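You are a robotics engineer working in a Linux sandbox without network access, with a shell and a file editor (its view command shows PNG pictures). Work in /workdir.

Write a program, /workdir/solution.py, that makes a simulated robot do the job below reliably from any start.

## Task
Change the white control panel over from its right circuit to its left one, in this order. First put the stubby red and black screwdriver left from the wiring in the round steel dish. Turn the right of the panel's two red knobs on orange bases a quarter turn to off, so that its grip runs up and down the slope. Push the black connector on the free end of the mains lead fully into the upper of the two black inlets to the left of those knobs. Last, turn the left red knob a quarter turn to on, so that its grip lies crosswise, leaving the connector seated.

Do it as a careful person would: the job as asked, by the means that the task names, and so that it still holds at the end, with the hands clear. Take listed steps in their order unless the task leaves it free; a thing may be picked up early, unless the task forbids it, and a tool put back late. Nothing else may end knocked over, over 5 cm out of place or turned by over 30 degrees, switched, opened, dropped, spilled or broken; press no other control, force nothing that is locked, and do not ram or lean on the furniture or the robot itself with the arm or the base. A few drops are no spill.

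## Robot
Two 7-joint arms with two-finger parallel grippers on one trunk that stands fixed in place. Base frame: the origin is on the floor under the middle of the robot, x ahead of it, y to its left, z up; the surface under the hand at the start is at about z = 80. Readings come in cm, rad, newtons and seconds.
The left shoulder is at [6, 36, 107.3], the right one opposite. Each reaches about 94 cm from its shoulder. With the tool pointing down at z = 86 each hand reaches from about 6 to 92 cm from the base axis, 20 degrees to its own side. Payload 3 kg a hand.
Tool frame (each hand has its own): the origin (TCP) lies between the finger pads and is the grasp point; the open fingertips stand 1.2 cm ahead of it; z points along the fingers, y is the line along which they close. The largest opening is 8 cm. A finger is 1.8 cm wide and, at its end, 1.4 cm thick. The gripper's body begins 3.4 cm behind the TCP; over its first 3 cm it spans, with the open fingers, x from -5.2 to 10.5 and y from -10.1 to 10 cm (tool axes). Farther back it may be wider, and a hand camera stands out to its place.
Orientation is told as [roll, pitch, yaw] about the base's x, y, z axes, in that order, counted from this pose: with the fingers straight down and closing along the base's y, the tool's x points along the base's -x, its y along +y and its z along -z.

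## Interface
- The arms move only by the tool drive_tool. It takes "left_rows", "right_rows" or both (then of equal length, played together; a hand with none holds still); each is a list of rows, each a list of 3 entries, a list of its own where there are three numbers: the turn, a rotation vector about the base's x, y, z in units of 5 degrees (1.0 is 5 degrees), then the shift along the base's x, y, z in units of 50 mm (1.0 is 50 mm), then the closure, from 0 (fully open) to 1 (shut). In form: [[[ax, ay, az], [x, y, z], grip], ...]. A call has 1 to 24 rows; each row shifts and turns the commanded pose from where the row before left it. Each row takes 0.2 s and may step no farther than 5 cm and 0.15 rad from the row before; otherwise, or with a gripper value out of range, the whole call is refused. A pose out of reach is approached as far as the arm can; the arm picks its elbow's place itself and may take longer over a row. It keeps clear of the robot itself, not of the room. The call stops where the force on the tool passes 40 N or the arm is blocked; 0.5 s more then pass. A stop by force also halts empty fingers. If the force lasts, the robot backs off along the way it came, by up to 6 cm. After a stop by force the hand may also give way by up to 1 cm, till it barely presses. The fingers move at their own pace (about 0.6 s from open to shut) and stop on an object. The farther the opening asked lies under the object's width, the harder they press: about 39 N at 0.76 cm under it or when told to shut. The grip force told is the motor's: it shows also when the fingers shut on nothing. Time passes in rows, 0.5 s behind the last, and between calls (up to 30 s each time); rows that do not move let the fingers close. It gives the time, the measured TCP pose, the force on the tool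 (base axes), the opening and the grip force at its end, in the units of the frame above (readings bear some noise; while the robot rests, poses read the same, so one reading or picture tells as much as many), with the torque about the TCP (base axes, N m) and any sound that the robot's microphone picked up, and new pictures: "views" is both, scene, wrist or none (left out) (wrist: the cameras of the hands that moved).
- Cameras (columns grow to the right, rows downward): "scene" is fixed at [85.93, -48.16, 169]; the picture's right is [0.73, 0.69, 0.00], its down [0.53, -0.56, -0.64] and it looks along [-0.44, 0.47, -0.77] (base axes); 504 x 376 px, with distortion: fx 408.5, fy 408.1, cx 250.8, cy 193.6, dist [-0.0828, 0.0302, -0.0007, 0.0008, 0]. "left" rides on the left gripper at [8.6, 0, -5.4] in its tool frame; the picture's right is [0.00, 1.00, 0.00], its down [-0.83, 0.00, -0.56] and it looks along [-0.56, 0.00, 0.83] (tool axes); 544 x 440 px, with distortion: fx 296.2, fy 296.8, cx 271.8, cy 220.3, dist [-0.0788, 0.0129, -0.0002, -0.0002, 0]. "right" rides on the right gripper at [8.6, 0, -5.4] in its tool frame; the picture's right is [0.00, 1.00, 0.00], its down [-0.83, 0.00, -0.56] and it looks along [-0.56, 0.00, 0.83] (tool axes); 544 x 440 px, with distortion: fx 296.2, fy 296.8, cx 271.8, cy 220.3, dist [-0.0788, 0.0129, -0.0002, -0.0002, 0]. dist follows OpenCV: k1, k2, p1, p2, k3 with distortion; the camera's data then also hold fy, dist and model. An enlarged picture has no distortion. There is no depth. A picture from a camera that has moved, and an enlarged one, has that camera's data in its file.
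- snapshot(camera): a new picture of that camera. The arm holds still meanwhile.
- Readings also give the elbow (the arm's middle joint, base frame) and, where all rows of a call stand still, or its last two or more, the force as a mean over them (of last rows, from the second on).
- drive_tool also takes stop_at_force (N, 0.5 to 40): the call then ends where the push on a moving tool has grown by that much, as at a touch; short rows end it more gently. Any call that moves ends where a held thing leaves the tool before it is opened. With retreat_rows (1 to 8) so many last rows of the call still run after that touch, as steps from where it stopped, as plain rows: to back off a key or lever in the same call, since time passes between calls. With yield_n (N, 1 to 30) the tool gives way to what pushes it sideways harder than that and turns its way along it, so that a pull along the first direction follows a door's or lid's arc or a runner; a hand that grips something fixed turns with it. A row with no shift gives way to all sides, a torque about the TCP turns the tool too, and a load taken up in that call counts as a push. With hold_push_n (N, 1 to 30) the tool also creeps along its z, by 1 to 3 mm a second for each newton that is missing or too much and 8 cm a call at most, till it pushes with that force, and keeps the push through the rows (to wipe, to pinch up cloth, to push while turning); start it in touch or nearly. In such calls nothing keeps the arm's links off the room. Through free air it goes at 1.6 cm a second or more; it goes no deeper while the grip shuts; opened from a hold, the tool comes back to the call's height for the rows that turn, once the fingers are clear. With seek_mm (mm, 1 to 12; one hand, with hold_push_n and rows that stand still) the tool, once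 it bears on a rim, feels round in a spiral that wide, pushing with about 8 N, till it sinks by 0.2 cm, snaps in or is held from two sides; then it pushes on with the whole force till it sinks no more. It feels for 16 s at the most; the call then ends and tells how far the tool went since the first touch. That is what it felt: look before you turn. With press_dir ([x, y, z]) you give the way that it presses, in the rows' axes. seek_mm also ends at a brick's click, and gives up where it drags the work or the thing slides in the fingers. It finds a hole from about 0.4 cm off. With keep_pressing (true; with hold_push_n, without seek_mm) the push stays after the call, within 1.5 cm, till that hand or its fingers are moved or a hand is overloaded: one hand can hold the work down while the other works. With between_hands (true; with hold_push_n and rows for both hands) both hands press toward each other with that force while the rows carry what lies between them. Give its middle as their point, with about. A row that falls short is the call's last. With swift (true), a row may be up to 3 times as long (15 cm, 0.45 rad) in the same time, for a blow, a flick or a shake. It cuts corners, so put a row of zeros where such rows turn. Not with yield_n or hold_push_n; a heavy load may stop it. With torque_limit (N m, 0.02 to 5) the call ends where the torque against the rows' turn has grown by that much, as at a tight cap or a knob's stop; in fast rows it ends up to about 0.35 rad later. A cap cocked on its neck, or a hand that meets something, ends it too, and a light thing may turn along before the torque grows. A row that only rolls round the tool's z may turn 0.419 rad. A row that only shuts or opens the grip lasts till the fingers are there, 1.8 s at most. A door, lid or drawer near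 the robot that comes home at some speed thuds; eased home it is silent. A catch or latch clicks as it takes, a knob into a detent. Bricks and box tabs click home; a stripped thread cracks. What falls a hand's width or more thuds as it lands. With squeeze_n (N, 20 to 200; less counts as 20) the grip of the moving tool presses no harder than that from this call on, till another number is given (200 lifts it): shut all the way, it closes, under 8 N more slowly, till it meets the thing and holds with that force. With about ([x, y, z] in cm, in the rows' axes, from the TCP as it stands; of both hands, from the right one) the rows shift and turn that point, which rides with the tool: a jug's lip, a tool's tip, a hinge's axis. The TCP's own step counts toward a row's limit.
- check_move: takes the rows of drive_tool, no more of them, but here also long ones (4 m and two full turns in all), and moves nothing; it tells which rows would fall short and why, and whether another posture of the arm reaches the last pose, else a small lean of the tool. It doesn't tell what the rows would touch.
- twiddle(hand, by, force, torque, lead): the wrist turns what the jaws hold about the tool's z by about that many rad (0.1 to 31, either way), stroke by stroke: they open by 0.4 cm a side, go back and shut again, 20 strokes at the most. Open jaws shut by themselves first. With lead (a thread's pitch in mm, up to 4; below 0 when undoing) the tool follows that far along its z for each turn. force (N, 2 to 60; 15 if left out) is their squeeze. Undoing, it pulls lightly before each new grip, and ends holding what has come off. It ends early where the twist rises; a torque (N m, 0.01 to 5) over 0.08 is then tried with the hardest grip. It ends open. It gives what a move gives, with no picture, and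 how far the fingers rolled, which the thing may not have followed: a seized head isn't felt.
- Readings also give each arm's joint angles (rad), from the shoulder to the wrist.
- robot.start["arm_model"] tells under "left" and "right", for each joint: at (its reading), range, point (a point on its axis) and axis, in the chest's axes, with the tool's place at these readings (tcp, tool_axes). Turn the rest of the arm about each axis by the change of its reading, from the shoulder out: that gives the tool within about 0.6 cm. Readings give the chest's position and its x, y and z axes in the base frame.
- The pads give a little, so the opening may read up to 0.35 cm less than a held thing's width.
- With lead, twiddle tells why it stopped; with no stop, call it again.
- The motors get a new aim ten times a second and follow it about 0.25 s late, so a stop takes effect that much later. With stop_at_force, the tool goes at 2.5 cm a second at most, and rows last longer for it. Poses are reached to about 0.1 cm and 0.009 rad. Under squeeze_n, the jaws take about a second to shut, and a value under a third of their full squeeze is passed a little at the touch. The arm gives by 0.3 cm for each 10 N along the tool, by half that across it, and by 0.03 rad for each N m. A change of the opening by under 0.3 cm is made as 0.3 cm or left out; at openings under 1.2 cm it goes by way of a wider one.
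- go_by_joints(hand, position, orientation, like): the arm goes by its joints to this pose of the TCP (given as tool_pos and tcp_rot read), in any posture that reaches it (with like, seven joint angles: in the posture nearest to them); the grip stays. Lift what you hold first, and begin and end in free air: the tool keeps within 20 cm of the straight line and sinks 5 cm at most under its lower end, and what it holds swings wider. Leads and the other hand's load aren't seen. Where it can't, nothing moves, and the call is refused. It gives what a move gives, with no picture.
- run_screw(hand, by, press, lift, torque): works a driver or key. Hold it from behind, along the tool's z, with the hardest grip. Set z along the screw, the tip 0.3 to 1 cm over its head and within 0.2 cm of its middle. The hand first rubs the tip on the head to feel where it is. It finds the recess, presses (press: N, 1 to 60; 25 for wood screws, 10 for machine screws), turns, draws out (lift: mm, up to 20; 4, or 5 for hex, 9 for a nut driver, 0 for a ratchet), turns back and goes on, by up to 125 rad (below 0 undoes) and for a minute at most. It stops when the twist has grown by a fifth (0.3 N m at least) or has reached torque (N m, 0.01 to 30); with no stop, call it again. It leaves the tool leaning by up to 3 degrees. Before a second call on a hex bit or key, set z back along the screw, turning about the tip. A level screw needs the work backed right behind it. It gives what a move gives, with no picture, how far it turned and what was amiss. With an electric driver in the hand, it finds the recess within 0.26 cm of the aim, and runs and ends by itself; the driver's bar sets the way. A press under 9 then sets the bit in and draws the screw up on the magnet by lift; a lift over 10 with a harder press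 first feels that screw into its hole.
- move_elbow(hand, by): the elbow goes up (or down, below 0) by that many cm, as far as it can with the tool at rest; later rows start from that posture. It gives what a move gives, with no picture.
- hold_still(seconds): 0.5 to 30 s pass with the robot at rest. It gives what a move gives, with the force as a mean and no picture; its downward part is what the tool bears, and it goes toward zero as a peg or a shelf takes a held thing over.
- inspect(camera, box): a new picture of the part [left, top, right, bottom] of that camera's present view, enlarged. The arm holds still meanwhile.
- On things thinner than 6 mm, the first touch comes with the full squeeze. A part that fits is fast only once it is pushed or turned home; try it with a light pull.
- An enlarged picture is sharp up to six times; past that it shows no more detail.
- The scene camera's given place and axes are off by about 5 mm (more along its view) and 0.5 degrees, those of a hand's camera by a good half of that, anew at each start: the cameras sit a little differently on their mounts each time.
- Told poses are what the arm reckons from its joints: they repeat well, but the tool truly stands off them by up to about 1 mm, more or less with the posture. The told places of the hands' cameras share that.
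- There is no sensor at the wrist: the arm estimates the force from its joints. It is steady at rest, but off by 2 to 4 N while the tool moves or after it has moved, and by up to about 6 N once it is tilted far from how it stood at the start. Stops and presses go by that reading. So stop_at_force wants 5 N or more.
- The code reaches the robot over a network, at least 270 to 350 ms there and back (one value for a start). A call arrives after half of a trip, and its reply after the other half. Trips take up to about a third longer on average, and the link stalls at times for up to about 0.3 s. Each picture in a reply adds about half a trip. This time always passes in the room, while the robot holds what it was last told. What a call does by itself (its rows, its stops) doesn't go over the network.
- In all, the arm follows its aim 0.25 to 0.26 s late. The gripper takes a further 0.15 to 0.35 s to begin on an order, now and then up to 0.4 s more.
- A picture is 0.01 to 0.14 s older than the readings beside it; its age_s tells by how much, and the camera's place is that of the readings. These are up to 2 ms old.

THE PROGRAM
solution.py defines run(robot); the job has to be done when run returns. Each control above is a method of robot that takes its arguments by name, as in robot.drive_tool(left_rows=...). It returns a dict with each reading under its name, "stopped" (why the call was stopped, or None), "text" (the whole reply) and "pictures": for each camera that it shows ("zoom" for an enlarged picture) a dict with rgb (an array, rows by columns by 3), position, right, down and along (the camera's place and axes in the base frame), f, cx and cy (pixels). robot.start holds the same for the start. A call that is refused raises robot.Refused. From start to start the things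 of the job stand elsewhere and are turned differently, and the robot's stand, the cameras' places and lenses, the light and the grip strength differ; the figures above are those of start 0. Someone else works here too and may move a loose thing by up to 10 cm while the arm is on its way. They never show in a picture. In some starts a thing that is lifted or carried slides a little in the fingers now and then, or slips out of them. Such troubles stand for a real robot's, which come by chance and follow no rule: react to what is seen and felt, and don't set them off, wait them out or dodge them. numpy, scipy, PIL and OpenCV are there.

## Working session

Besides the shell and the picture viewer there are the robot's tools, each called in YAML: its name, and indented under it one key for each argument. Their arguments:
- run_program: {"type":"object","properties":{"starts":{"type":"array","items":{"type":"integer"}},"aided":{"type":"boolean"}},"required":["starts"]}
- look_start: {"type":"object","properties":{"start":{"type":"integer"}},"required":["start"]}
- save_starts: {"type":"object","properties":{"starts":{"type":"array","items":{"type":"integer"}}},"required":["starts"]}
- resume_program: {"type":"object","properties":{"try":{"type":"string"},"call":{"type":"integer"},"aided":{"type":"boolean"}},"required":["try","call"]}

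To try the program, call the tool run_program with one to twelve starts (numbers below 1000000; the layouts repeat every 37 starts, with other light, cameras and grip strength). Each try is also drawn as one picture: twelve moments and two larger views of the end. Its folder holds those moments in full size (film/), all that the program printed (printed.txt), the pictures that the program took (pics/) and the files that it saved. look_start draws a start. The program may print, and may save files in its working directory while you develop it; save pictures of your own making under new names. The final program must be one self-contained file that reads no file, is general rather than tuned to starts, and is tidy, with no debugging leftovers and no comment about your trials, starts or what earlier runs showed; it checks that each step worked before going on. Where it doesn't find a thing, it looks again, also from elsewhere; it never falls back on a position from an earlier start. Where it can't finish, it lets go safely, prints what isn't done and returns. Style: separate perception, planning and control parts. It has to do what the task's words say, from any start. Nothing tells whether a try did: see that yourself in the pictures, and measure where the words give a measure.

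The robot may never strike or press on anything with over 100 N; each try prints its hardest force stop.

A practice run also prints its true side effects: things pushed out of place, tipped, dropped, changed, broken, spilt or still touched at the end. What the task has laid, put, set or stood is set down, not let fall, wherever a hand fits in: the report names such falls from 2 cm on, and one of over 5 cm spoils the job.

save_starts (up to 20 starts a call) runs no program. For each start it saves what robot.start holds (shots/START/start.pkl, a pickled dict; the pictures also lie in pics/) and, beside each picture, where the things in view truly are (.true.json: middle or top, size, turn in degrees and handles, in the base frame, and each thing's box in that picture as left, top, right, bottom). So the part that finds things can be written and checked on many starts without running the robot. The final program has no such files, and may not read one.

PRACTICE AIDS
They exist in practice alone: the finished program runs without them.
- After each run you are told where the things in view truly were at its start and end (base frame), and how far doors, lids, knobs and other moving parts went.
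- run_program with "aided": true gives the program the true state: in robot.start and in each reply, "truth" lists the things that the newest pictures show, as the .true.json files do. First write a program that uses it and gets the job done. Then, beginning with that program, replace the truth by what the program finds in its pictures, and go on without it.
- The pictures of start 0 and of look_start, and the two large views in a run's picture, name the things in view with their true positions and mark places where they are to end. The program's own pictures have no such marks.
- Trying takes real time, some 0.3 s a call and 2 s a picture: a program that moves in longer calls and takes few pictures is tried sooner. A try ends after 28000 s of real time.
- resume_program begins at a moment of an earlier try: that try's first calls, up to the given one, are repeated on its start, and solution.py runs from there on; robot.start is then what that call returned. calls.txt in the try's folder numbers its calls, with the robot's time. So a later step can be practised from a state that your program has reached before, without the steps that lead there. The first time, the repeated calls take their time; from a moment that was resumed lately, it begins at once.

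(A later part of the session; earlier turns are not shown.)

run_program:
  starts: [66,67,68,69,70,71,72,73,81,77,79,88]
  aided: false

```text
start 66: the program ran to its end; ended at 238 s after 115 calls; force stops 0; side effects: none; picture: runs/030_start66/film.png
truly, at the start (base frame, cm): stubby screwdriver middle [47.1, 16.4, 81.6], turned -4.0 degrees; steel parts dish middle [50.5, -19.8, 82.1], turned 112.0 degrees; right isolator knob middle [84.1, -7.6, 100.6], turned to 90.0 degrees (shut 0.0, open 90.0); mains lead connector middle [57.8, 39.4, 81.0], turned 0.0 degrees; upper power inlet middle [87.4, 10.1, 99.6], turned -90.0 degrees; left isolator knob middle [84.0, 0.7, 100.6], turned to 0.0 degrees (shut 0.0, open 90.0); fifth selector knob middle [90.0, -8.2, 105.3], turned to 0.0 degrees (shut 0.0, open 45.0); fourth selector knob middle [90.0, -1.5, 105.3], turned to 0.0 degrees (shut 0.0, open 45.0); earth leakage switch middle [95.2, -2.5, 109.5], turned to -0.0 degrees (shut 0.0, open 76.0); twelfth breaker switch middle [95.2, -0.4, 109.5], turned to -0.0 degrees (shut 0.0, open 76.0); third selector knob middle [90.0, 5.2, 105.3], turned to 0.0 degrees (shut 0.0, open 45.0); steel armature plate middle [78.6, -0.1, 92.0], turned -90.0 degrees; first selector knob middle [90.0, 18.6, 105.3], turned to 0.0 degrees (shut 0.0, open 45.0); eleventh breaker switch middle [95.2, 1.4, 109.5], turned to -0.0 degrees (shut 0.0, open 76.0); orange earth leakage test button middle [97.8, -2.4, 111.6], slid to -0.0 (shut 0.0, open 0.2); tenth breaker switch middle [95.2, 3.2, 109.5], turned to -0.0 degrees (shut 0.0, open 76.0)
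truly, at the end (base frame, cm): stubby screwdriver middle [50.7, -19.8, 83.0], turned -63.0 degrees; steel parts dish middle [50.5, -19.8, 82.1], turned 112.0 degrees; right isolator knob middle [84.1, -7.6, 100.6], turned to 0.0 degrees (shut 0.0, open 90.0); mains lead connector middle [85.5, 10.1, 101.5], turned -90.0 degrees; upper power inlet middle [87.4, 10.1, 99.6], turned -90.0 degrees; left isolator knob middle [84.0, 0.7, 100.5], turned to 89.9 degrees (shut 0.0, open 90.0)
truly, parts that move: right isolator knob turns from 0 (shut) to 90 (open) degrees: 90 at the start, -0 to 90 on the way, 0 at the end; left isolator knob turns from 0 (shut) to 90 (open) degrees: 0 at the start, 0 to 90 on the way, 89.9 at the end; fifth selector knob turns from 0 (shut) to 45 (open) degrees: 0 at the start, 0 to 0 on the way, 0 at the end; fourth selector knob turns from 0 (shut) to 45 (open) degrees: 0 at the start, 0 to 0 on the way, 0 at the end; earth leakage switch turns from 0 (shut) to 76 (open) degrees: -0 at the start, -0 to -0 on the way, -0 at the end; twelfth breaker switch turns from 0 (shut) to 76 (open) degrees: -0 at the start, -0 to -0 on the way, -0 at the end; third selector knob turns from 0 (shut) to 45 (open) degrees: 0 at the start, 0 to 0 on the way, 0 at the end; first selector knob turns from 0 (shut) to 45 (open) degrees: 0 at the start, 0 to 0 on the way, 0 at the end
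The job is done.

start 67: the program ran to its end; ended at 235 s after 111 calls; force stops 0; side effects: none; picture: runs/030_start67/film.png
truly, at the start (base frame, cm): stubby screwdriver middle [40.3, -8.2, 81.6], turned 139.0 degrees; steel parts dish middle [34.5, -37.7, 82.1], turned 83.0 degrees; right isolator knob middle [79.1, -22.6, 100.6], turned to 90.0 degrees (shut 0.0, open 90.0); mains lead connector middle [52.8, 24.4, 81.0], turned 0.0 degrees; upper power inlet middle [82.4, -4.9, 99.6], turned -90.0 degrees; left isolator knob middle [79.0, -14.3, 100.6], turned to 0.0 degrees (shut 0.0, open 90.0); fifth selector knob middle [85.0, -23.2, 105.3], turned to 0.0 degrees (shut 0.0, open 45.0); fourth selector knob middle [85.0, -16.5, 105.3], turned to 0.0 degrees (shut 0.0, open 45.0); steel armature plate middle [73.6, -15.1, 92.0], turned -90.0 degrees; earth leakage switch middle [90.2, -17.5, 109.5], turned to -0.0 degrees (shut 0.0, open 76.0); third selector knob middle [85.0, -9.8, 105.3], turned to 0.0 degrees (shut 0.0, open 45.0); twelfth breaker switch middle [90.2, -15.4, 109.5], turned to -0.0 degrees (shut 0.0, open 76.0); eleventh breaker switch middle [90.2, -13.6, 109.5], turned to -0.0 degrees (shut 0.0, open 76.0); orange earth leakage test button middle [92.8, -17.4, 111.6], slid to -0.0 (shut 0.0, open 0.2); tenth breaker switch middle [90.2, -11.8, 109.5], turned to -0.0 degrees (shut 0.0, open 76.0); supply changeover knob middle [81.0, -32.1, 90.5], turned to -45.0 degrees (shut -45.0, open 45.0)
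truly, at the end (base frame, cm): stubby screwdriver middle [34.4, -37.9, 83.0], turned -103.0 degrees; steel parts dish middle [34.5, -37.7, 82.1], turned 83.0 degrees; right isolator knob middle [79.1, -22.6, 100.6], turned to -0.0 degrees (shut 0.0, open 90.0); mains lead connector middle [80.5, -4.9, 101.5], turned -90.0 degrees; upper power inlet middle [82.4, -4.9, 99.6], turned -90.0 degrees; left isolator knob middle [79.0, -14.3, 100.5], turned to 89.9 degrees (shut 0.0, open 90.0)
truly, parts that move: right isolator knob turns from 0 (shut) to 90 (open) degrees: 90 at the start, -0 to 90 on the way, -0 at the end; left isolator knob turns from 0 (shut) to 90 (open) degrees: 0 at the start, 0 to 90 on the way, 89.9 at the end; fifth selector knob turns from 0 (shut) to 45 (open) degrees: 0 at the start, 0 to 0 on the way, 0 at the end; fourth selector knob turns from 0 (shut) to 45 (open) degrees: 0 at the start, 0 to 0 on the way, 0 at the end; earth leakage switch turns from 0 (shut) to 76 (open) degrees: -0 at the start, -0 to -0 on the way, -0 at the end; third selector knob turns from 0 (shut) to 45 (open) degrees: 0 at the start, 0 to 0 on the way, 0 at the end; twelfth breaker switch turns from 0 (shut) to 76 (open) degrees: -0 at the start, -0 to -0 on the way, -0 at the end; eleventh breaker switch turns from 0 (shut) to 76 (open) degrees: -0 at the start, -0 to -0 on the way, -0 at the end
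The job is done.

start 68: the program ran to its end; ended at 242 s after 115 calls; force stops 0; side effects: none; picture: runs/030_start68/film.png
truly, at the start (base frame, cm): stubby screwdriver middle [32.5, 4.9, 81.6], turned -87.0 degrees; steel parts dish middle [34.4, -27.5, 82.1], turned 102.0 degrees; right isolator knob middle [79.1, -12.6, 100.6], turned to 90.0 degrees (shut 0.0, open 90.0); mains lead connector middle [52.8, 34.4, 81.0], turned 0.0 degrees; upper power inlet middle [82.4, 5.1, 99.6], turned -90.0 degrees; left isolator knob middle [79.0, -4.3, 100.6], turned to 0.0 degrees (shut 0.0, open 90.0); fifth selector knob middle [85.0, -13.2, 105.3], turned to 0.0 degrees (shut 0.0, open 45.0); fourth selector knob middle [85.0, -6.5, 105.3], turned to 0.0 degrees (shut 0.0, open 45.0)
truly, at the end (base frame, cm): stubby screwdriver middle [34.6, -27.8, 83.0], turned -86.0 degrees; steel parts dish middle [34.4, -27.5, 82.1], turned 102.0 degrees; right isolator knob middle [79.1, -12.6, 100.6], turned to 1.0 degrees (shut 0.0, open 90.0); mains lead connector middle [80.5, 5.1, 101.5], turned -90.0 degrees; upper power inlet middle [82.4, 5.1, 99.6], turned -90.0 degrees; left isolator knob middle [79.0, -4.3, 100.5], turned to 90.0 degrees (shut 0.0, open 90.0)
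truly, parts that move: right isolator knob turns from 0 (shut) to 90 (open) degrees: 90 at the start, -0 to 90 on the way, 1 at the end; left isolator knob turns from 0 (shut) to 90 (open) degrees: 0 at the start, 0 to 90 on the way, 90 at the end; fifth selector knob turns from 0 (shut) to 45 (open) degrees: 0 at the start, 0 to 0 on the way, 0 at the end; fourth selector knob turns from 0 (shut) to 45 (open) degrees: 0 at the start, 0 to 0 on the way, 0 at the end; first selector knob turns from 0 (shut) to 45 (open) degrees: 0 at the start, 0 to 0 on the way, 0 at the end; third selector knob turns from 0 (shut) to 45 (open) degrees: 0 at the start, 0 to 0 on the way, 0 at the end; earth leakage switch turns from 0 (shut) to 76 (open) degrees: -0 at the start, -0 to -0 on the way, -0 at the end; twelfth breaker switch turns from 0 (shut) to 76 (open) degrees: -0 at the start, -0 to -0 on the way, -0 at the end
The job is done.

start 69: the program ran to its end; ended at 255 s after 117 calls; force stops 1, the hardest at 40 N; side effects: none; picture: runs/030_start69/film.png
truly, at the start (base frame, cm): stubby screwdriver middle [24.5, -5.0, 81.6], turned -39.0 degrees; steel parts dish middle [34.8, -28.6, 82.1], turned -61.0 degrees; right isolator knob middle [74.1, -22.6, 100.6], turned to 90.0 degrees (shut 0.0, open 90.0); mains lead connector middle [47.8, 24.4, 81.0], turned 0.0 degrees; upper power inlet middle [77.4, -4.9, 99.6], turned -90.0 degrees; left isolator knob middle [74.0, -14.3, 100.6], turned to 0.0 degrees (shut 0.0, open 90.0); fifth selector knob middle [80.0, -23.2, 105.3], turned to 0.0 degrees (shut 0.0, open 45.0); first selector knob middle [80.0, 3.6, 105.3], turned to 0.0 degrees (shut 0.0, open 45.0); fourth selector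 knob middle [80.0, -16.5, 105.3], turned to 0.0 degrees (shut 0.0, open 45.0); first breaker switch middle [85.2, 4.4, 109.5], turned to -0.0 degrees (shut 0.0, open 76.0); second breaker switch middle [85.2, 2.6, 109.5], turned to -0.0 degrees (shut 0.0, open 76.0)
truly, at the end (base frame, cm): stubby screwdriver middle [35.2, -28.8, 83.0], turned -37.0 degrees; steel parts dish middle [34.8, -28.6, 82.1], turned -61.0 degrees; right isolator knob middle [74.1, -22.6, 100.6], turned to 0.4 degrees (shut 0.0, open 90.0); mains lead connector middle [75.5, -4.9, 101.5], turned -90.0 degrees; upper power inlet middle [77.4, -4.9, 99.6], turned -90.0 degrees; left isolator knob middle [74.0, -14.3, 100.5], turned to 90.0 degrees (shut 0.0, open 90.0)
truly, parts that move: right isolator knob turns from 0 (shut) to 90 (open) degrees: 90 at the start, -0 to 90 on the way, 0.4 at the end; left isolator knob turns from 0 (shut) to 90 (open) degrees: 0 at the start, 0 to 90 on the way, 90 at the end; fifth selector knob turns from 0 (shut) to 45 (open) degrees: 0 at the start, 0 to 0 on the way, 0 at the end; first selector knob turns from 0 (shut) to 45 (open) degrees: 0 at the start, 0 to 0 on the way, 0 at the end; fourth selector knob turns from 0 (shut) to 45 (open) degrees: 0 at the start, 0 to 0 on the way, 0 at the end; first breaker switch turns from 0 (shut) to 76 (open) degrees: -0 at the start, -0 to -0 on the way, -0 at the end; second breaker switch turns from 0 (shut) to 76 (open) degrees: -0 at the start, -0 to -0 on the way, -0 at the end; supply changeover knob turns from -45 (shut) to 45 (open) degrees: -45 at the start, -45 to -45 on the way, -45 at the end
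The job is done.

start 70: the program ran to its end; ended at 263 s after 122 calls; force stops 0; side effects: none; picture: runs/030_start70/film.png
truly, at the start (base frame, cm): stubby screwdriver middle [42.3, -2.5, 81.6], turned -81.0 degrees; steel parts dish middle [31.3, -21.0, 82.1], turned 97.0 degrees; right isolator knob middle [79.1, -12.6, 100.6], turned to 90.0 degrees (shut 0.0, open 90.0); mains lead connector middle [52.8, 34.4, 81.0], turned 0.0 degrees; upper power inlet middle [82.4, 5.1, 99.6], turned -90.0 degrees; left isolator knob middle [79.0, -4.3, 100.6], turned to 0.0 degrees (shut 0.0, open 90.0); first selector knob middle [85.0, 13.6, 105.3], turned to 0.0 degrees (shut 0.0, open 45.0); second selector knob middle [85.0, 6.9, 105.3], turned to 0.0 degrees (shut 0.0, open 45.0); fifth selector knob middle [85.0, -13.2, 105.3], turned to 0.0 degrees (shut 0.0, open 45.0); fourth selector knob middle [85.0, -6.5, 105.3], turned to 0.0 degrees (shut 0.0, open 45.0); first breaker switch middle [90.2, 14.4, 109.5], turned to -0.0 degrees (shut 0.0, open 76.0); second breaker switch middle [90.2, 12.6, 109.5], turned to -0.0 degrees (shut 0.0, open 76.0); third breaker switch middle [90.2, 10.8, 109.5], turned to -0.0 degrees (shut 0.0, open 76.0); fourth breaker switch middle [90.2, 9.0, 109.5], turned to -0.0 degrees (shut 0.0, open 76.0); third selector knob middle [85.0, 0.2, 105.3], turned to 0.0 degrees (shut 0.0, open 45.0); fifth breaker switch middle [90.2, 7.2, 109.5], turned to -0.0 degrees (shut 0.0, open 76.0)
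truly, at the end (base frame, cm): stubby screwdriver middle [31.4, -21.3, 83.0], turned -59.0 degrees; steel parts dish middle [31.3, -21.0, 82.1], turned 97.0 degrees; right isolator knob middle [79.1, -12.6, 100.6], turned to 0.0 degrees (shut 0.0, open 90.0); mains lead connector middle [80.5, 5.1, 101.5], turned -90.0 degrees; upper power inlet middle [82.4, 5.1, 99.6], turned -90.0 degrees; left isolator knob middle [79.0, -4.3, 100.5], turned to 90.0 degrees (shut 0.0, open 90.0)
truly, parts that move: right isolator knob turns from 0 (shut) to 90 (open) degrees: 90 at the start, -0 to 90 on the way, 0 at the end; left isolator knob turns from 0 (shut) to 90 (open) degrees: 0 at the start, 0 to 90 on the way, 90 at the end; first selector knob turns from 0 (shut) to 45 (open) degrees: 0 at the start, 0 to 0 on the way, 0 at the end; second selector knob turns from 0 (shut) to 45 (open) degrees: 0 at the start, 0 to 0 on the way, 0 at the end; fifth selector knob turns from 0 (shut) to 45 (open) degrees: 0 at the start, 0 to 0 on the way, 0 at the end; fourth selector knob turns from 0 (shut) to 45 (open) degrees: 0 at the start, 0 to 0 on the way, 0 at the end; first breaker switch turns from 0 (shut) to 76 (open) degrees: -0 at the start, -0 to -0 on the way, -0 at the end; second breaker switch turns from 0 (shut) to 76 (open) degrees: -0 at the start, -0 to -0 on the way, -0 at the end
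Setback: the screwdriver has moved
The job is done.

start 71: the program ran to its end; ended at 266 s after 122 calls; force stops 0; side effects: none; picture: runs/030_start71/film.png
truly, at the start (base frame, cm): stubby screwdriver middle [29.3, 9.1, 81.6], turned -3.0 degrees; steel parts dish middle [37.0, -11.4, 82.1], turned 3.0 degrees; right isolator knob middle [74.1, -12.6, 100.6], turned to 90.0 degrees (shut 0.0, open 90.0); mains lead connector middle [47.8, 34.4, 81.0], turned 0.0 degrees; upper power inlet middle [77.4, 5.1, 99.6], turned -90.0 degrees; left isolator knob middle [74.0, -4.3, 100.6], turned to 0.0 degrees (shut 0.0, open 90.0); first selector knob middle [80.0, 13.6, 105.3], turned to 0.0 degrees (shut 0.0, open 45.0); fifth selector knob middle [80.0, -13.2, 105.3], turned to 0.0 degrees (shut 0.0, open 45.0); third breaker switch middle [85.2, 10.8, 109.5], turned to -0.0 degrees (shut 0.0, open 76.0); fourth breaker switch middle [85.2, 9.0, 109.5], turned to -0.0 degrees (shut 0.0, open 76.0); second selector knob middle [80.0, 6.9, 105.3], turned to 0.0 degrees (shut 0.0, open 45.0); fifth breaker switch middle [85.2, 7.2, 109.5], turned to -0.0 degrees (shut 0.0, open 76.0); fourth selector knob middle [80.0, -6.5, 105.3], turned to 0.0 degrees (shut 0.0, open 45.0); sixth breaker switch middle [85.2, 5.4, 109.5], turned to -0.0 degrees (shut 0.0, open 76.0); twelfth breaker switch middle [85.2, -5.4, 109.5], turned to -0.0 degrees (shut 0.0, open 76.0); seventh breaker switch middle [85.2, 3.6, 109.5], turned to -0.0 degrees (shut 0.0, open 76.0)
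truly, at the end (base frame, cm): stubby screwdriver middle [36.9, -11.3, 83.0], turned -102.0 degrees; steel parts dish middle [37.0, -11.4, 82.1], turned 3.0 degrees; right isolator knob middle [74.1, -12.6, 100.6], turned to 0.0 degrees (shut 0.0, open 90.0); mains lead connector middle [75.5, 5.1, 101.5], turned -90.0 degrees; upper power inlet middle [77.4, 5.1, 99.6], turned -90.0 degrees; left isolator knob middle [74.0, -4.3, 100.5], turned to 90.0 degrees (shut 0.0, open 90.0)
truly, parts that move: right isolator knob turns from 0 (shut) to 90 (open) degrees: 90 at the start, -0 to 90 on the way, 0 at the end; left isolator knob turns from 0 (shut) to 90 (open) degrees: 0 at the start, 0 to 90 on the way, 90 at the end; first selector knob turns from 0 (shut) to 45 (open) degrees: 0 at the start, 0 to 0 on the way, 0 at the end; fifth selector knob turns from 0 (shut) to 45 (open) degrees: 0 at the start, 0 to 0 on the way, 0 at the end; third breaker switch turns from 0 (shut) to 76 (open) degrees: -0 at the start, -0 to -0 on the way, -0 at the end; fourth breaker switch turns from 0 (shut) to 76 (open) degrees: -0 at the start, -0 to -0 on the way, -0 at the end; second selector knob turns from 0 (shut) to 45 (open) degrees: 0 at the start, 0 to 0 on the way, 0 at the end; fifth breaker switch turns from 0 (shut) to 76 (open) degrees: -0 at the start, -0 to -0 on the way, -0 at the end
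Setback: the screwdriver has moved
The job is done.

start 72: the program ran to its end; ended at 243 s after 113 calls; force stops 0; side effects: none; picture: runs/030_start72/film.png
truly, at the start (base frame, cm): stubby screwdriver middle [43.7, -10.0, 81.6], turned 89.0 degrees; steel parts dish middle [46.9, -36.5, 82.1], turned 92.0 degrees; right isolator knob middle [79.1, -22.6, 100.6], turned to 90.0 degrees (shut 0.0, open 90.0); mains lead connector middle [52.8, 24.4, 81.0], turned 0.0 degrees; upper power inlet middle [82.4, -4.9, 99.6], turned -90.0 degrees; left isolator knob middle [79.0, -14.3, 100.6], turned to 0.0 degrees (shut 0.0, open 90.0); first selector knob middle [85.0, 3.6, 105.3], turned to 0.0 degrees (shut 0.0, open 45.0); first breaker switch middle [90.2, 4.4, 109.5], turned to -0.0 degrees (shut 0.0, open 76.0); second breaker switch middle [90.2, 2.6, 109.5], turned to -0.0 degrees (shut 0.0, open 76.0); second selector knob middle [85.0, -3.1, 105.3], turned to 0.0 degrees (shut 0.0, open 45.0); third breaker switch middle [90.2, 0.8, 109.5], turned to -0.0 degrees (shut 0.0, open 76.0); fifth selector knob middle [85.0, -23.2, 105.3], turned to 0.0 degrees (shut 0.0, open 45.0); fourth breaker switch middle [90.2, -1.0, 109.5], turned to -0.0 degrees (shut 0.0, open 76.0); fifth breaker switch middle [90.2, -2.8, 109.5], turned to -0.0 degrees (shut 0.0, open 76.0); sixth breaker switch middle [90.2, -4.6, 109.5], turned to -0.0 degrees (shut 0.0, open 76.0); fourth selector knob middle [85.0, -16.5, 105.3], turned to 0.0 degrees (shut 0.0, open 45.0)
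truly, at the end (base frame, cm): stubby screwdriver middle [46.9, -36.4, 83.0], turned 89.0 degrees; steel parts dish middle [46.9, -36.5, 82.1], turned 92.0 degrees; right isolator knob middle [79.1, -22.6, 100.6], turned to 0.3 degrees (shut 0.0, open 90.0); mains lead connector middle [80.5, -4.9, 101.5], turned -90.0 degrees; upper power inlet middle [82.4, -4.9, 99.6], turned -90.0 degrees; left isolator knob middle [79.0, -14.3, 100.5], turned to 89.8 degrees (shut 0.0, open 90.0)
truly, parts that move: right isolator knob turns from 0 (shut) to 90 (open) degrees: 90 at the start, -0 to 90 on the way, 0.3 at the end; left isolator knob turns from 0 (shut) to 90 (open) degrees: 0 at the start, 0 to 90 on the way, 89.8 at the end; first selector knob turns from 0 (shut) to 45 (open) degrees: 0 at the start, 0 to 0 on the way, 0 at the end; first breaker switch turns from 0 (shut) to 76 (open) degrees: -0 at the start, -0 to -0 on the way, -0 at the end; second breaker switch turns from 0 (shut) to 76 (open) degrees: -0 at the start, -0 to -0 on the way, -0 at the end; second selector knob turns from 0 (shut) to 45 (open) degrees: 0 at the start, 0 to 0 on the way, 0 at the end; third breaker switch turns from 0 (shut) to 76 (open) degrees: -0 at the start, -0 to -0 on the way, -0 at the end; fifth selector knob turns from 0 (shut) to 45 (open) degrees: 0 at the start, 0 to 0 on the way, 0 at the end
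The job is done.

start 73: the program ran to its end; ended at 297 s after 137 calls; force stops 0; side effects: none; picture: runs/030_start73/film.png
truly, at the start (base frame, cm): stubby screwdriver middle [39.0, 3.0, 81.6], turned -2.0 degrees; steel parts dish middle [37.1, -31.6, 82.1], turned -80.0 degrees; right isolator knob middle [74.1, -22.6, 100.6], turned to 90.0 degrees (shut 0.0, open 90.0); mains lead connector middle [47.8, 24.4, 81.0], turned 0.0 degrees; upper power inlet middle [77.4, -4.9, 99.6], turned -90.0 degrees; left isolator knob middle [74.0, -14.3, 100.6], turned to 0.0 degrees (shut 0.0, open 90.0); fifth selector knob middle [80.0, -23.2, 105.3], turned to 0.0 degrees (shut 0.0, open 45.0); first selector knob middle [80.0, 3.6, 105.3], turned to 0.0 degrees (shut 0.0, open 45.0); first breaker switch middle [85.2, 4.4, 109.5], turned to -0.0 degrees (shut 0.0, open 76.0); fourth selector knob middle [80.0, -16.5, 105.3], turned to 0.0 degrees (shut 0.0, open 45.0); second selector knob middle [80.0, -3.1, 105.3], turned to 0.0 degrees (shut 0.0, open 45.0); second breaker switch middle [85.2, 2.6, 109.5], turned to -0.0 degrees (shut 0.0, open 76.0); earth leakage switch middle [85.2, -17.5, 109.5], turned to -0.0 degrees (shut 0.0, open 76.0); third breaker switch middle [85.2, 0.8, 109.5], turned to -0.0 degrees (shut 0.0, open 76.0); fourth breaker switch middle [85.2, -1.0, 109.5], turned to -0.0 degrees (shut 0.0, open 76.0); twelfth breaker switch middle [85.2, -15.4, 109.5], turned to -0.0 degrees (shut 0.0, open 76.0)
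truly, at the end (base frame, cm): stubby screwdriver middle [37.3, -31.6, 83.0], turned -5.0 degrees; steel parts dish middle [37.1, -31.6, 82.1], turned -80.0 degrees; right isolator knob middle [74.1, -22.6, 100.6], turned to -0.0 degrees (shut 0.0, open 90.0); mains lead connector middle [75.5, -4.9, 101.5], turned -90.0 degrees; upper power inlet middle [77.4, -4.9, 99.6], turned -90.0 degrees; left isolator knob middle [74.0, -14.3, 100.5], turned to 89.9 degrees (shut 0.0, open 90.0)
truly, parts that move: right isolator knob turns from 0 (shut) to 90 (open) degrees: 90 at the start, -0 to 90 on the way, -0 at the end; left isolator knob turns from 0 (shut) to 90 (open) degrees: 0 at the start, 0 to 90 on the way, 89.9 at the end; fifth selector knob turns from 0 (shut) to 45 (open) degrees: 0 at the start, 0 to 0 on the way, 0 at the end; first selector knob turns from 0 (shut) to 45 (open) degrees: 0 at the start, 0 to 0 on the way, 0 at the end; first breaker switch turns from 0 (shut) to 76 (open) degrees: -0 at the start, -0 to -0 on the way, -0 at the end; fourth selector knob turns from 0 (shut) to 45 (open) degrees: 0 at the start, 0 to 0 on the way, 0 at the end; second selector knob turns from 0 (shut) to 45 (open) degrees: 0 at the start, 0 to 0 on the way, 0 at the end; second breaker switch turns from 0 (shut) to 76 (open) degrees: -0 at the start, -0 to -0 on the way, -0 at the end
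Setback: what the left hand held slipped out
The job is done.

start 81: the program ran to its end; ended at 318 s after 127 calls; force stops 0; side effects: none; picture: runs/030_start81/film.png
truly, at the start (base frame, cm): stubby screwdriver middle [30.9, 38.9, 81.6], turned -83.0 degrees; steel parts dish middle [33.0, 3.6, 82.1], turned 62.0 degrees; right isolator knob middle [79.1, 7.4, 100.6], turned to 90.0 degrees (shut 0.0, open 90.0); mains lead connector middle [52.8, 54.4, 81.0], turned 0.0 degrees; upper power inlet middle [82.4, 25.1, 99.6], turned -90.0 degrees; left isolator knob middle [79.0, 15.7, 100.6], turned to 0.0 degrees (shut 0.0, open 90.0); first selector knob middle [85.0, 33.6, 105.3], turned to 0.0 degrees (shut 0.0, open 45.0); fifth selector knob middle [85.0, 6.8, 105.3], turned to 0.0 degrees (shut 0.0, open 45.0); first breaker switch middle [90.2, 34.4, 109.5], turned to -0.0 degrees (shut 0.0, open 76.0); second selector knob middle [85.0, 26.9, 105.3], turned to 0.0 degrees (shut 0.0, open 45.0); fourth selector knob middle [85.0, 13.5, 105.3], turned to 0.0 degrees (shut 0.0, open 45.0); second breaker switch middle [90.2, 32.6, 109.5], turned to -0.0 degrees (shut 0.0, open 76.0)
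truly, at the end (base frame, cm): stubby screwdriver middle [33.0, 3.6, 83.0], turned -141.0 degrees; steel parts dish middle [33.0, 3.6, 82.1], turned 62.0 degrees; right isolator knob middle [79.1, 7.4, 100.6], turned to -0.0 degrees (shut 0.0, open 90.0); mains lead connector middle [80.5, 25.1, 101.5], turned -90.0 degrees; upper power inlet middle [82.4, 25.1, 99.6], turned -90.0 degrees; left isolator knob middle [79.0, 15.7, 100.5], turned to 90.0 degrees (shut 0.0, open 90.0)
truly, parts that move: right isolator knob turns from 0 (shut) to 90 (open) degrees: 90 at the start, -0 to 90 on the way, -0 at the end; left isolator knob turns from 0 (shut) to 90 (open) degrees: 0 at the start, 0 to 90 on the way, 90 at the end; first selector knob turns from 0 (shut) to 45 (open) degrees: 0 at the start, 0 to 0 on the way, 0 at the end; fifth selector knob turns from 0 (shut) to 45 (open) degrees: 0 at the start, 0 to 0 on the way, 0 at the end; first breaker switch turns from 0 (shut) to 76 (open) degrees: -0 at the start, -0 to -0 on the way, -0 at the end; second selector knob turns from 0 (shut) to 45 (open) degrees: 0 at the start, 0 to 0 on the way, 0 at the end; fourth selector knob turns from 0 (shut) to 45 (open) degrees: 0 at the start, 0 to 0 on the way, 0 at the end; second breaker switch turns from 0 (shut) to 76 (open) degrees: -0 at the start, -0 to -0 on the way, -0 at the end
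The job is done.

start 77: the program ran to its end; ended at 256 s after 119 calls; force stops 0; side effects: none; picture: runs/030_start77/film.png
truly, at the start (base frame, cm): stubby screwdriver middle [48.6, 11.4, 81.6], turned 50.0 degrees; steel parts dish middle [43.7, -22.4, 82.1], turned 5.0 degrees; right isolator knob middle [84.1, -7.6, 100.6], turned to 90.0 degrees (shut 0.0, open 90.0); mains lead connector middle [57.8, 39.4, 81.0], turned 0.0 degrees; upper power inlet middle [87.4, 10.1, 99.6], turned -90.0 degrees; left isolator knob middle [84.0, 0.7, 100.6], turned to 0.0 degrees (shut 0.0, open 90.0); fifth selector knob middle [90.0, -8.2, 105.3], turned to 0.0 degrees (shut 0.0, open 45.0); fourth selector knob middle [90.0, -1.5, 105.3], turned to 0.0 degrees (shut 0.0, open 45.0); first selector knob middle [90.0, 18.6, 105.3], turned to 0.0 degrees (shut 0.0, open 45.0)
truly, at the end (base frame, cm): stubby screwdriver middle [43.9, -22.2, 83.0], turned 51.0 degrees; steel parts dish middle [43.7, -22.4, 82.1], turned 5.0 degrees; right isolator knob middle [84.1, -7.6, 100.6], turned to -0.0 degrees (shut 0.0, open 90.0); mains lead connector middle [85.5, 10.1, 101.5], turned -90.0 degrees; upper power inlet middle [87.4, 10.1, 99.6], turned -90.0 degrees; left isolator knob middle [84.0, 0.7, 100.5], turned to 89.3 degrees (shut 0.0, open 90.0)
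truly, parts that move: right isolator knob turns from 0 (shut) to 90 (open) degrees: 90 at the start, -0 to 90 on the way, -0 at the end; left isolator knob turns from 0 (shut) to 90 (open) degrees: 0 at the start, 0 to 90 on the way, 89.3 at the end; fifth selector knob turns from 0 (shut) to 45 (open) degrees: 0 at the start, 0 to 0 on the way, 0 at the end; fourth selector knob turns from 0 (shut) to 45 (open) degrees: 0 at the start, 0 to 0 on the way, 0 at the end; first selector knob turns from 0 (shut) to 45 (open) degrees: 0 at the start, 0 to 0 on the way, 0 at the end; second selector knob turns from 0 (shut) to 45 (open) degrees: 0 at the start, 0 to 0 on the way, 0 at the end; third selector knob turns from 0 (shut) to 45 (open) degrees: 0 at the start, 0 to 0 on the way, 0 at the end; earth leakage switch turns from 0 (shut) to 76 (open) degrees: -0 at the start, -0 to -0 on the way, -0 at the end
The job is done.

start 79: the program ran to its end; ended at 239 s after 118 calls; force stops 0; side effects: none; picture: runs/030_start79/film.png
truly, at the start (base frame, cm): stubby screwdriver middle [44.9, 5.1, 81.6], turned -43.0 degrees; steel parts dish middle [29.4, 1.1, 82.1], turned -89.0 degrees; right isolator knob middle [79.1, -12.6, 100.6], turned to 90.0 degrees (shut 0.0, open 90.0); mains lead connector middle [52.8, 34.4, 81.0], turned 0.0 degrees; upper power inlet middle [82.4, 5.1, 99.6], turned -90.0 degrees; left isolator knob middle [79.0, -4.3, 100.6], turned to 0.0 degrees (shut 0.0, open 90.0); first selector knob middle [85.0, 13.6, 105.3], turned to 0.0 degrees (shut 0.0, open 45.0); first breaker switch middle [90.2, 14.4, 109.5], turned to -0.0 degrees (shut 0.0, open 76.0); second breaker switch middle [90.2, 12.6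, 109.5], turned to -0.0 degrees (shut 0.0, open 76.0); second selector knob middle [85.0, 6.9, 105.3], turned to 0.0 degrees (shut 0.0, open 45.0); sixth breaker switch middle [90.2, 5.4, 109.5], turned to -0.0 degrees (shut 0.0, open 76.0); seventh breaker switch middle [90.2, 3.6, 109.5], turned to -0.0 degrees (shut 0.0, open 76.0); eighth breaker switch middle [90.2, 1.8, 109.5], turned to -0.0 degrees (shut 0.0, open 76.0); third selector knob middle [85.0, 0.2, 105.3], turned to 0.0 degrees (shut 0.0, open 45.0); fifth selector knob middle [85.0, -13.2, 105.3], turned to 0.0 degrees (shut 0.0, open 45.0); ninth breaker switch middle [90.2, 0.0, 109.5], turned to -0.0 degrees (shut 0.0, open 76.0)
truly, at the end (base frame, cm): stubby screwdriver middle [29.3, 1.3, 83.0], turned -74.0 degrees; steel parts dish middle [29.4, 1.1, 82.1], turned -89.0 degrees; right isolator knob middle [79.1, -12.6, 100.6], turned to -0.0 degrees (shut 0.0, open 90.0); mains lead connector middle [80.5, 5.1, 101.5], turned -90.0 degrees; upper power inlet middle [82.4, 5.1, 99.6], turned -90.0 degrees; left isolator knob middle [79.0, -4.3, 100.5], turned to 90.0 degrees (shut 0.0, open 90.0)
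truly, parts that move: right isolator knob turns from 0 (shut) to 90 (open) degrees: 90 at the start, -0 to 90 on the way, -0 at the end; left isolator knob turns from 0 (shut) to 90 (open) degrees: 0 at the start, 0 to 90 on the way, 90 at the end; first selector knob turns from 0 (shut) to 45 (open) degrees: 0 at the start, 0 to 0 on the way, 0 at the end; first breaker switch turns from 0 (shut) to 76 (open) degrees: -0 at the start, -0 to -0 on the way, -0 at the end; second breaker switch turns from 0 (shut) to 76 (open) degrees: -0 at the start, -0 to -0 on the way, -0 at the end; second selector knob turns from 0 (shut) to 45 (open) degrees: 0 at the start, 0 to 0 on the way, 0 at the end; sixth breaker switch turns from 0 (shut) to 76 (open) degrees: -0 at the start, -0 to -0 on the way, -0 at the end; seventh breaker switch turns from 0 (shut) to 76 (open) degrees: -0 at the start, -0 to -0 on the way, -0 at the end
The job is done.

start 88: the program ran to its end; ended at 247 s after 115 calls; force stops 0; side effects: none; picture: runs/030_start88/film.png
truly, at the start (base frame, cm): stubby screwdriver middle [24.6, 13.1, 81.6], turned 41.0 degrees; steel parts dish middle [29.4, -11.0, 82.1], turned -2.0 degrees; right isolator knob middle [74.1, -17.6, 100.6], turned to 90.0 degrees (shut 0.0, open 90.0); mains lead connector middle [47.8, 29.4, 81.0], turned 0.0 degrees; upper power inlet middle [77.4, 0.1, 99.6], turned -90.0 degrees; left isolator knob middle [74.0, -9.3, 100.6], turned to 0.0 degrees (shut 0.0, open 90.0); fifth selector knob middle [80.0, -18.2, 105.3], turned to 0.0 degrees (shut 0.0, open 45.0); fourth selector knob middle [80.0, -11.5, 105.3], turned to 0.0 degrees (shut 0.0, open 45.0); earth leakage switch middle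 [85.2, -12.5, 109.5], turned to -0.0 degrees (shut 0.0, open 76.0); twelfth breaker switch middle [85.2, -10.4, 109.5], turned to -0.0 degrees (shut 0.0, open 76.0); eleventh breaker switch middle [85.2, -8.6, 109.5], turned to -0.0 degrees (shut 0.0, open 76.0); orange earth leakage test button middle [87.8, -12.4, 111.6], slid to -0.0 (shut 0.0, open 0.2); third selector knob middle [80.0, -4.8, 105.3], turned to 0.0 degrees (shut 0.0, open 45.0); tenth breaker switch middle [85.2, -6.8, 109.5], turned to -0.0 degrees (shut 0.0, open 76.0); ninth breaker switch middle [85.2, -5.0, 109.5], turned to -0.0 degrees (shut 0.0, open 76.0); eighth breaker switch middle [85.2, -3.2, 109.5], turned to -0.0 degrees (shut 0.0, open 76.0)
truly, at the end (base frame, cm): stubby screwdriver middle [29.5, -11.0, 83.0], turned -50.0 degrees; steel parts dish middle [29.4, -11.0, 82.1], turned -2.0 degrees; right isolator knob middle [74.1, -17.6, 100.6], turned to 0.0 degrees (shut 0.0, open 90.0); mains lead connector middle [75.5, 0.1, 101.5], turned -90.0 degrees; upper power inlet middle [77.4, 0.1, 99.6], turned -90.0 degrees; left isolator knob middle [74.0, -9.3, 100.5], turned to 90.0 degrees (shut 0.0, open 90.0)
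truly, parts that move: right isolator knob turns from 0 (shut) to 90 (open) degrees: 90 at the start, -0 to 90 on the way, 0 at the end; left isolator knob turns from 0 (shut) to 90 (open) degrees: 0 at the start, 0 to 90 on the way, 90 at the end; fifth selector knob turns from 0 (shut) to 45 (open) degrees: 0 at the start, 0 to 0 on the way, 0 at the end; fourth selector knob turns from 0 (shut) to 45 (open) degrees: 0 at the start, 0 to 0 on the way, 0 at the end; earth leakage switch turns from 0 (shut) to 76 (open) degrees: -0 at the start, -0 to -0 on the way, -0 at the end; twelfth breaker switch turns from 0 (shut) to 76 (open) degrees: -0 at the start, -0 to -0 on the way, -0 at the end; eleventh breaker switch turns from 0 (shut) to 76 (open) degrees: -0 at the start, -0 to -0 on the way, -0 at the end; orange earth leakage test button slides from 0 (shut) to 2 (open) mm: -0 at the start, -0 to -0 on the way, -0 at the end
The job is done.
```

View /workdir/runs/030_start73/film.png

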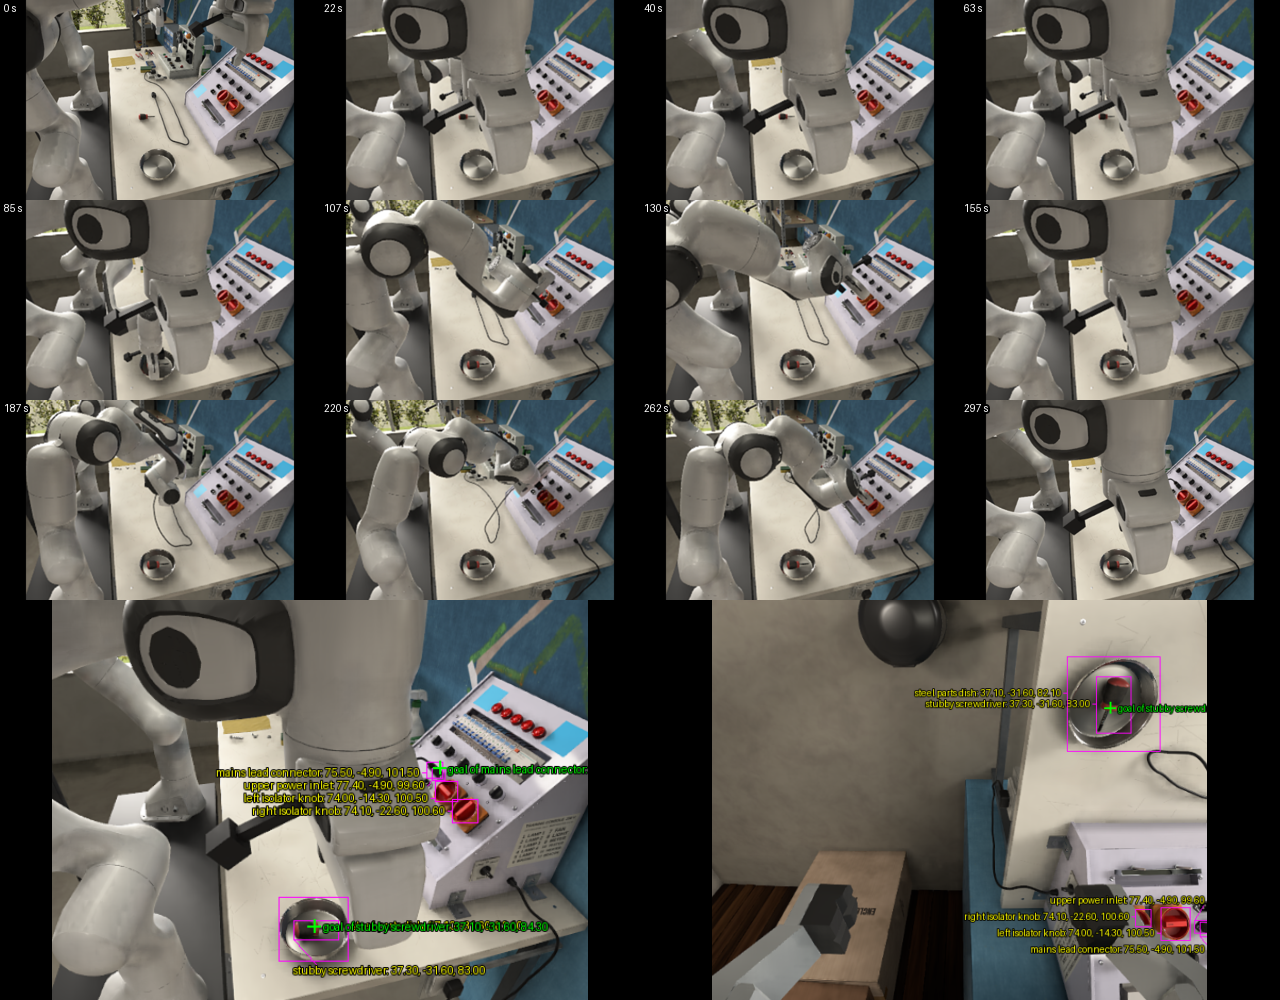

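View /workdir/runs/030_start69/film.png

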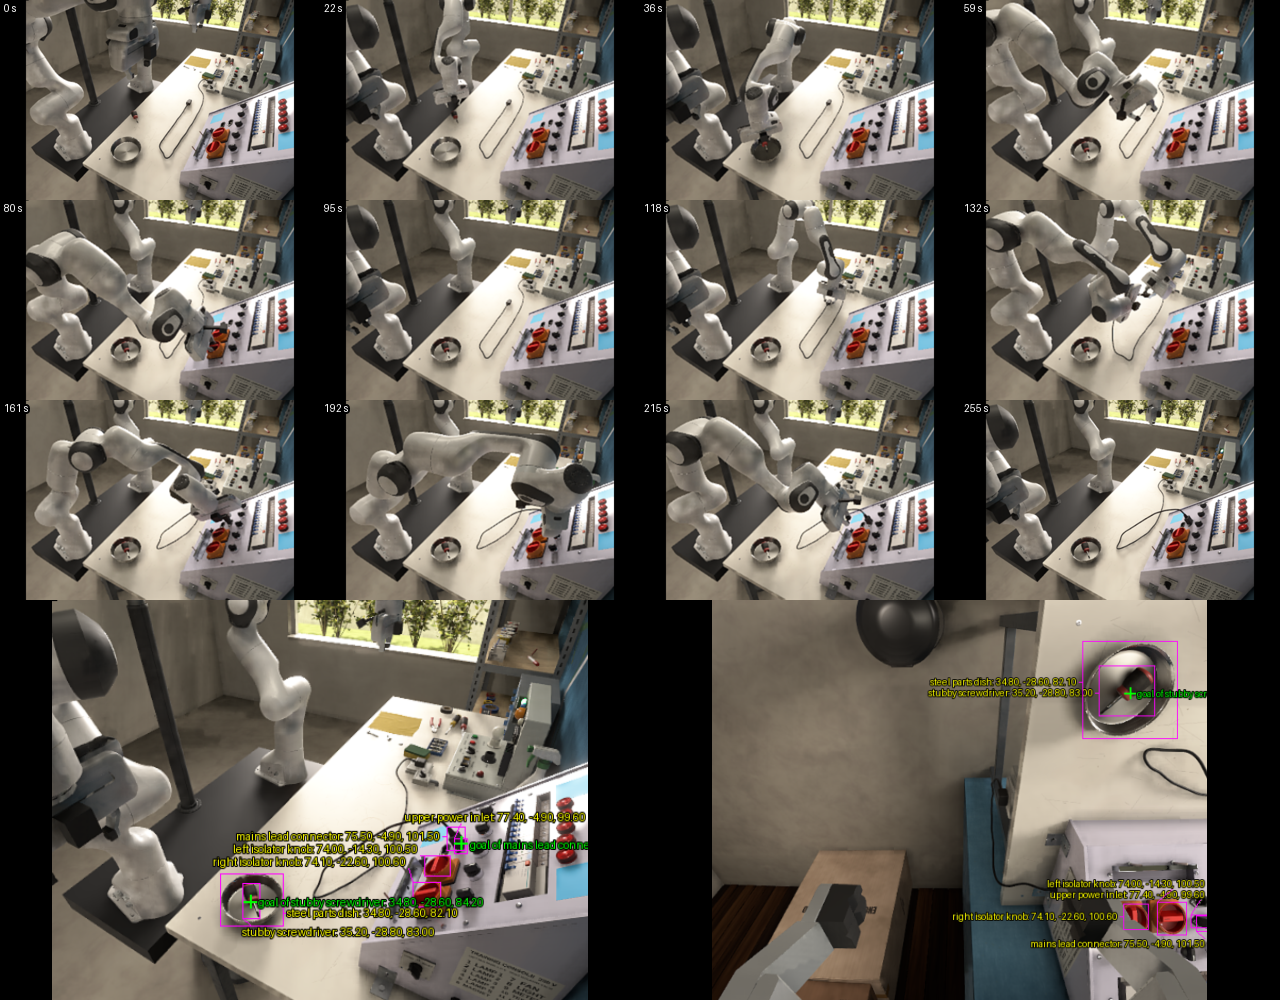

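```bash
cd /workdir && ls runs/030_start69 runs/030_start69/film; sed -n 60,117p runs/030_start69/calls.txt | tr '\n' ';'
```

```text
runs/030_start69:
calls.txt
film
film.png
pics
printed.txt
solution.py

runs/030_start69/film:
00_0s.png
01_22s.png
02_36s.png
03_59s.png
04_80s.png
05_95s.png
06_118s.png
07_132s.png
08_161s.png
09_192s.png
10_215s.png
11_255s.png
60 133.8 s drive_tool;61 137.4 s drive_tool;62 139.2 s drive_tool;63 140.7 s drive_tool;64 142.9 s drive_tool;65 144.5 s drive_tool;66 148.0 s go_by_joints;67 151.6 s drive_tool;68 152.0 s inspect;69 155.0 s drive_tool;70 155.4 s snapshot;71 156.4 s inspect;72 158.3 s drive_tool;73 159.4 s drive_tool;74 161.1 s drive_tool;75 168.5 s drive_tool;76 169.9 s drive_tool;77 171.4 s drive_tool;78 172.8 s drive_tool;79 174.3 s drive_tool;80 175.7 s drive_tool;81 177.3 s drive_tool;82 178.7 s drive_tool;83 179.8 s drive_tool;84 181.8 s drive_tool;85 184.5 s drive_tool;86 188.5 s go_by_joints;87 192.3 s go_by_joints;88 194.4 s drive_tool;89 194.8 s snapshot;90 196.4 s inspect;91 199.2 s drive_tool;92 202.9 s go_by_joints;93 206.9 s go_by_joints;94 208.8 s drive_tool;95 209.1 s snapshot;96 210.7 s inspect;97 212.9 s drive_tool;98 213.3 s snapshot;99 214.9 s inspect;100 217.2 s drive_tool;101 219.8 s drive_tool;102 222.6 s drive_tool;103 224.1 s drive_tool;104 227.7 s drive_tool;105 230.3 s drive_tool;106 231.8 s drive_tool;107 233.8 s drive_tool;108 234.1 s snapshot;109 235.7 s inspect;110 239.3 s go_by_joints;111 243.1 s go_by_joints;112 245.0 s drive_tool;113 245.3 s snapshot;114 246.7 s inspect;115 248.6 s drive_tool;116 250.3 s drive_tool;117 254.3 s go_by_joints;
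```

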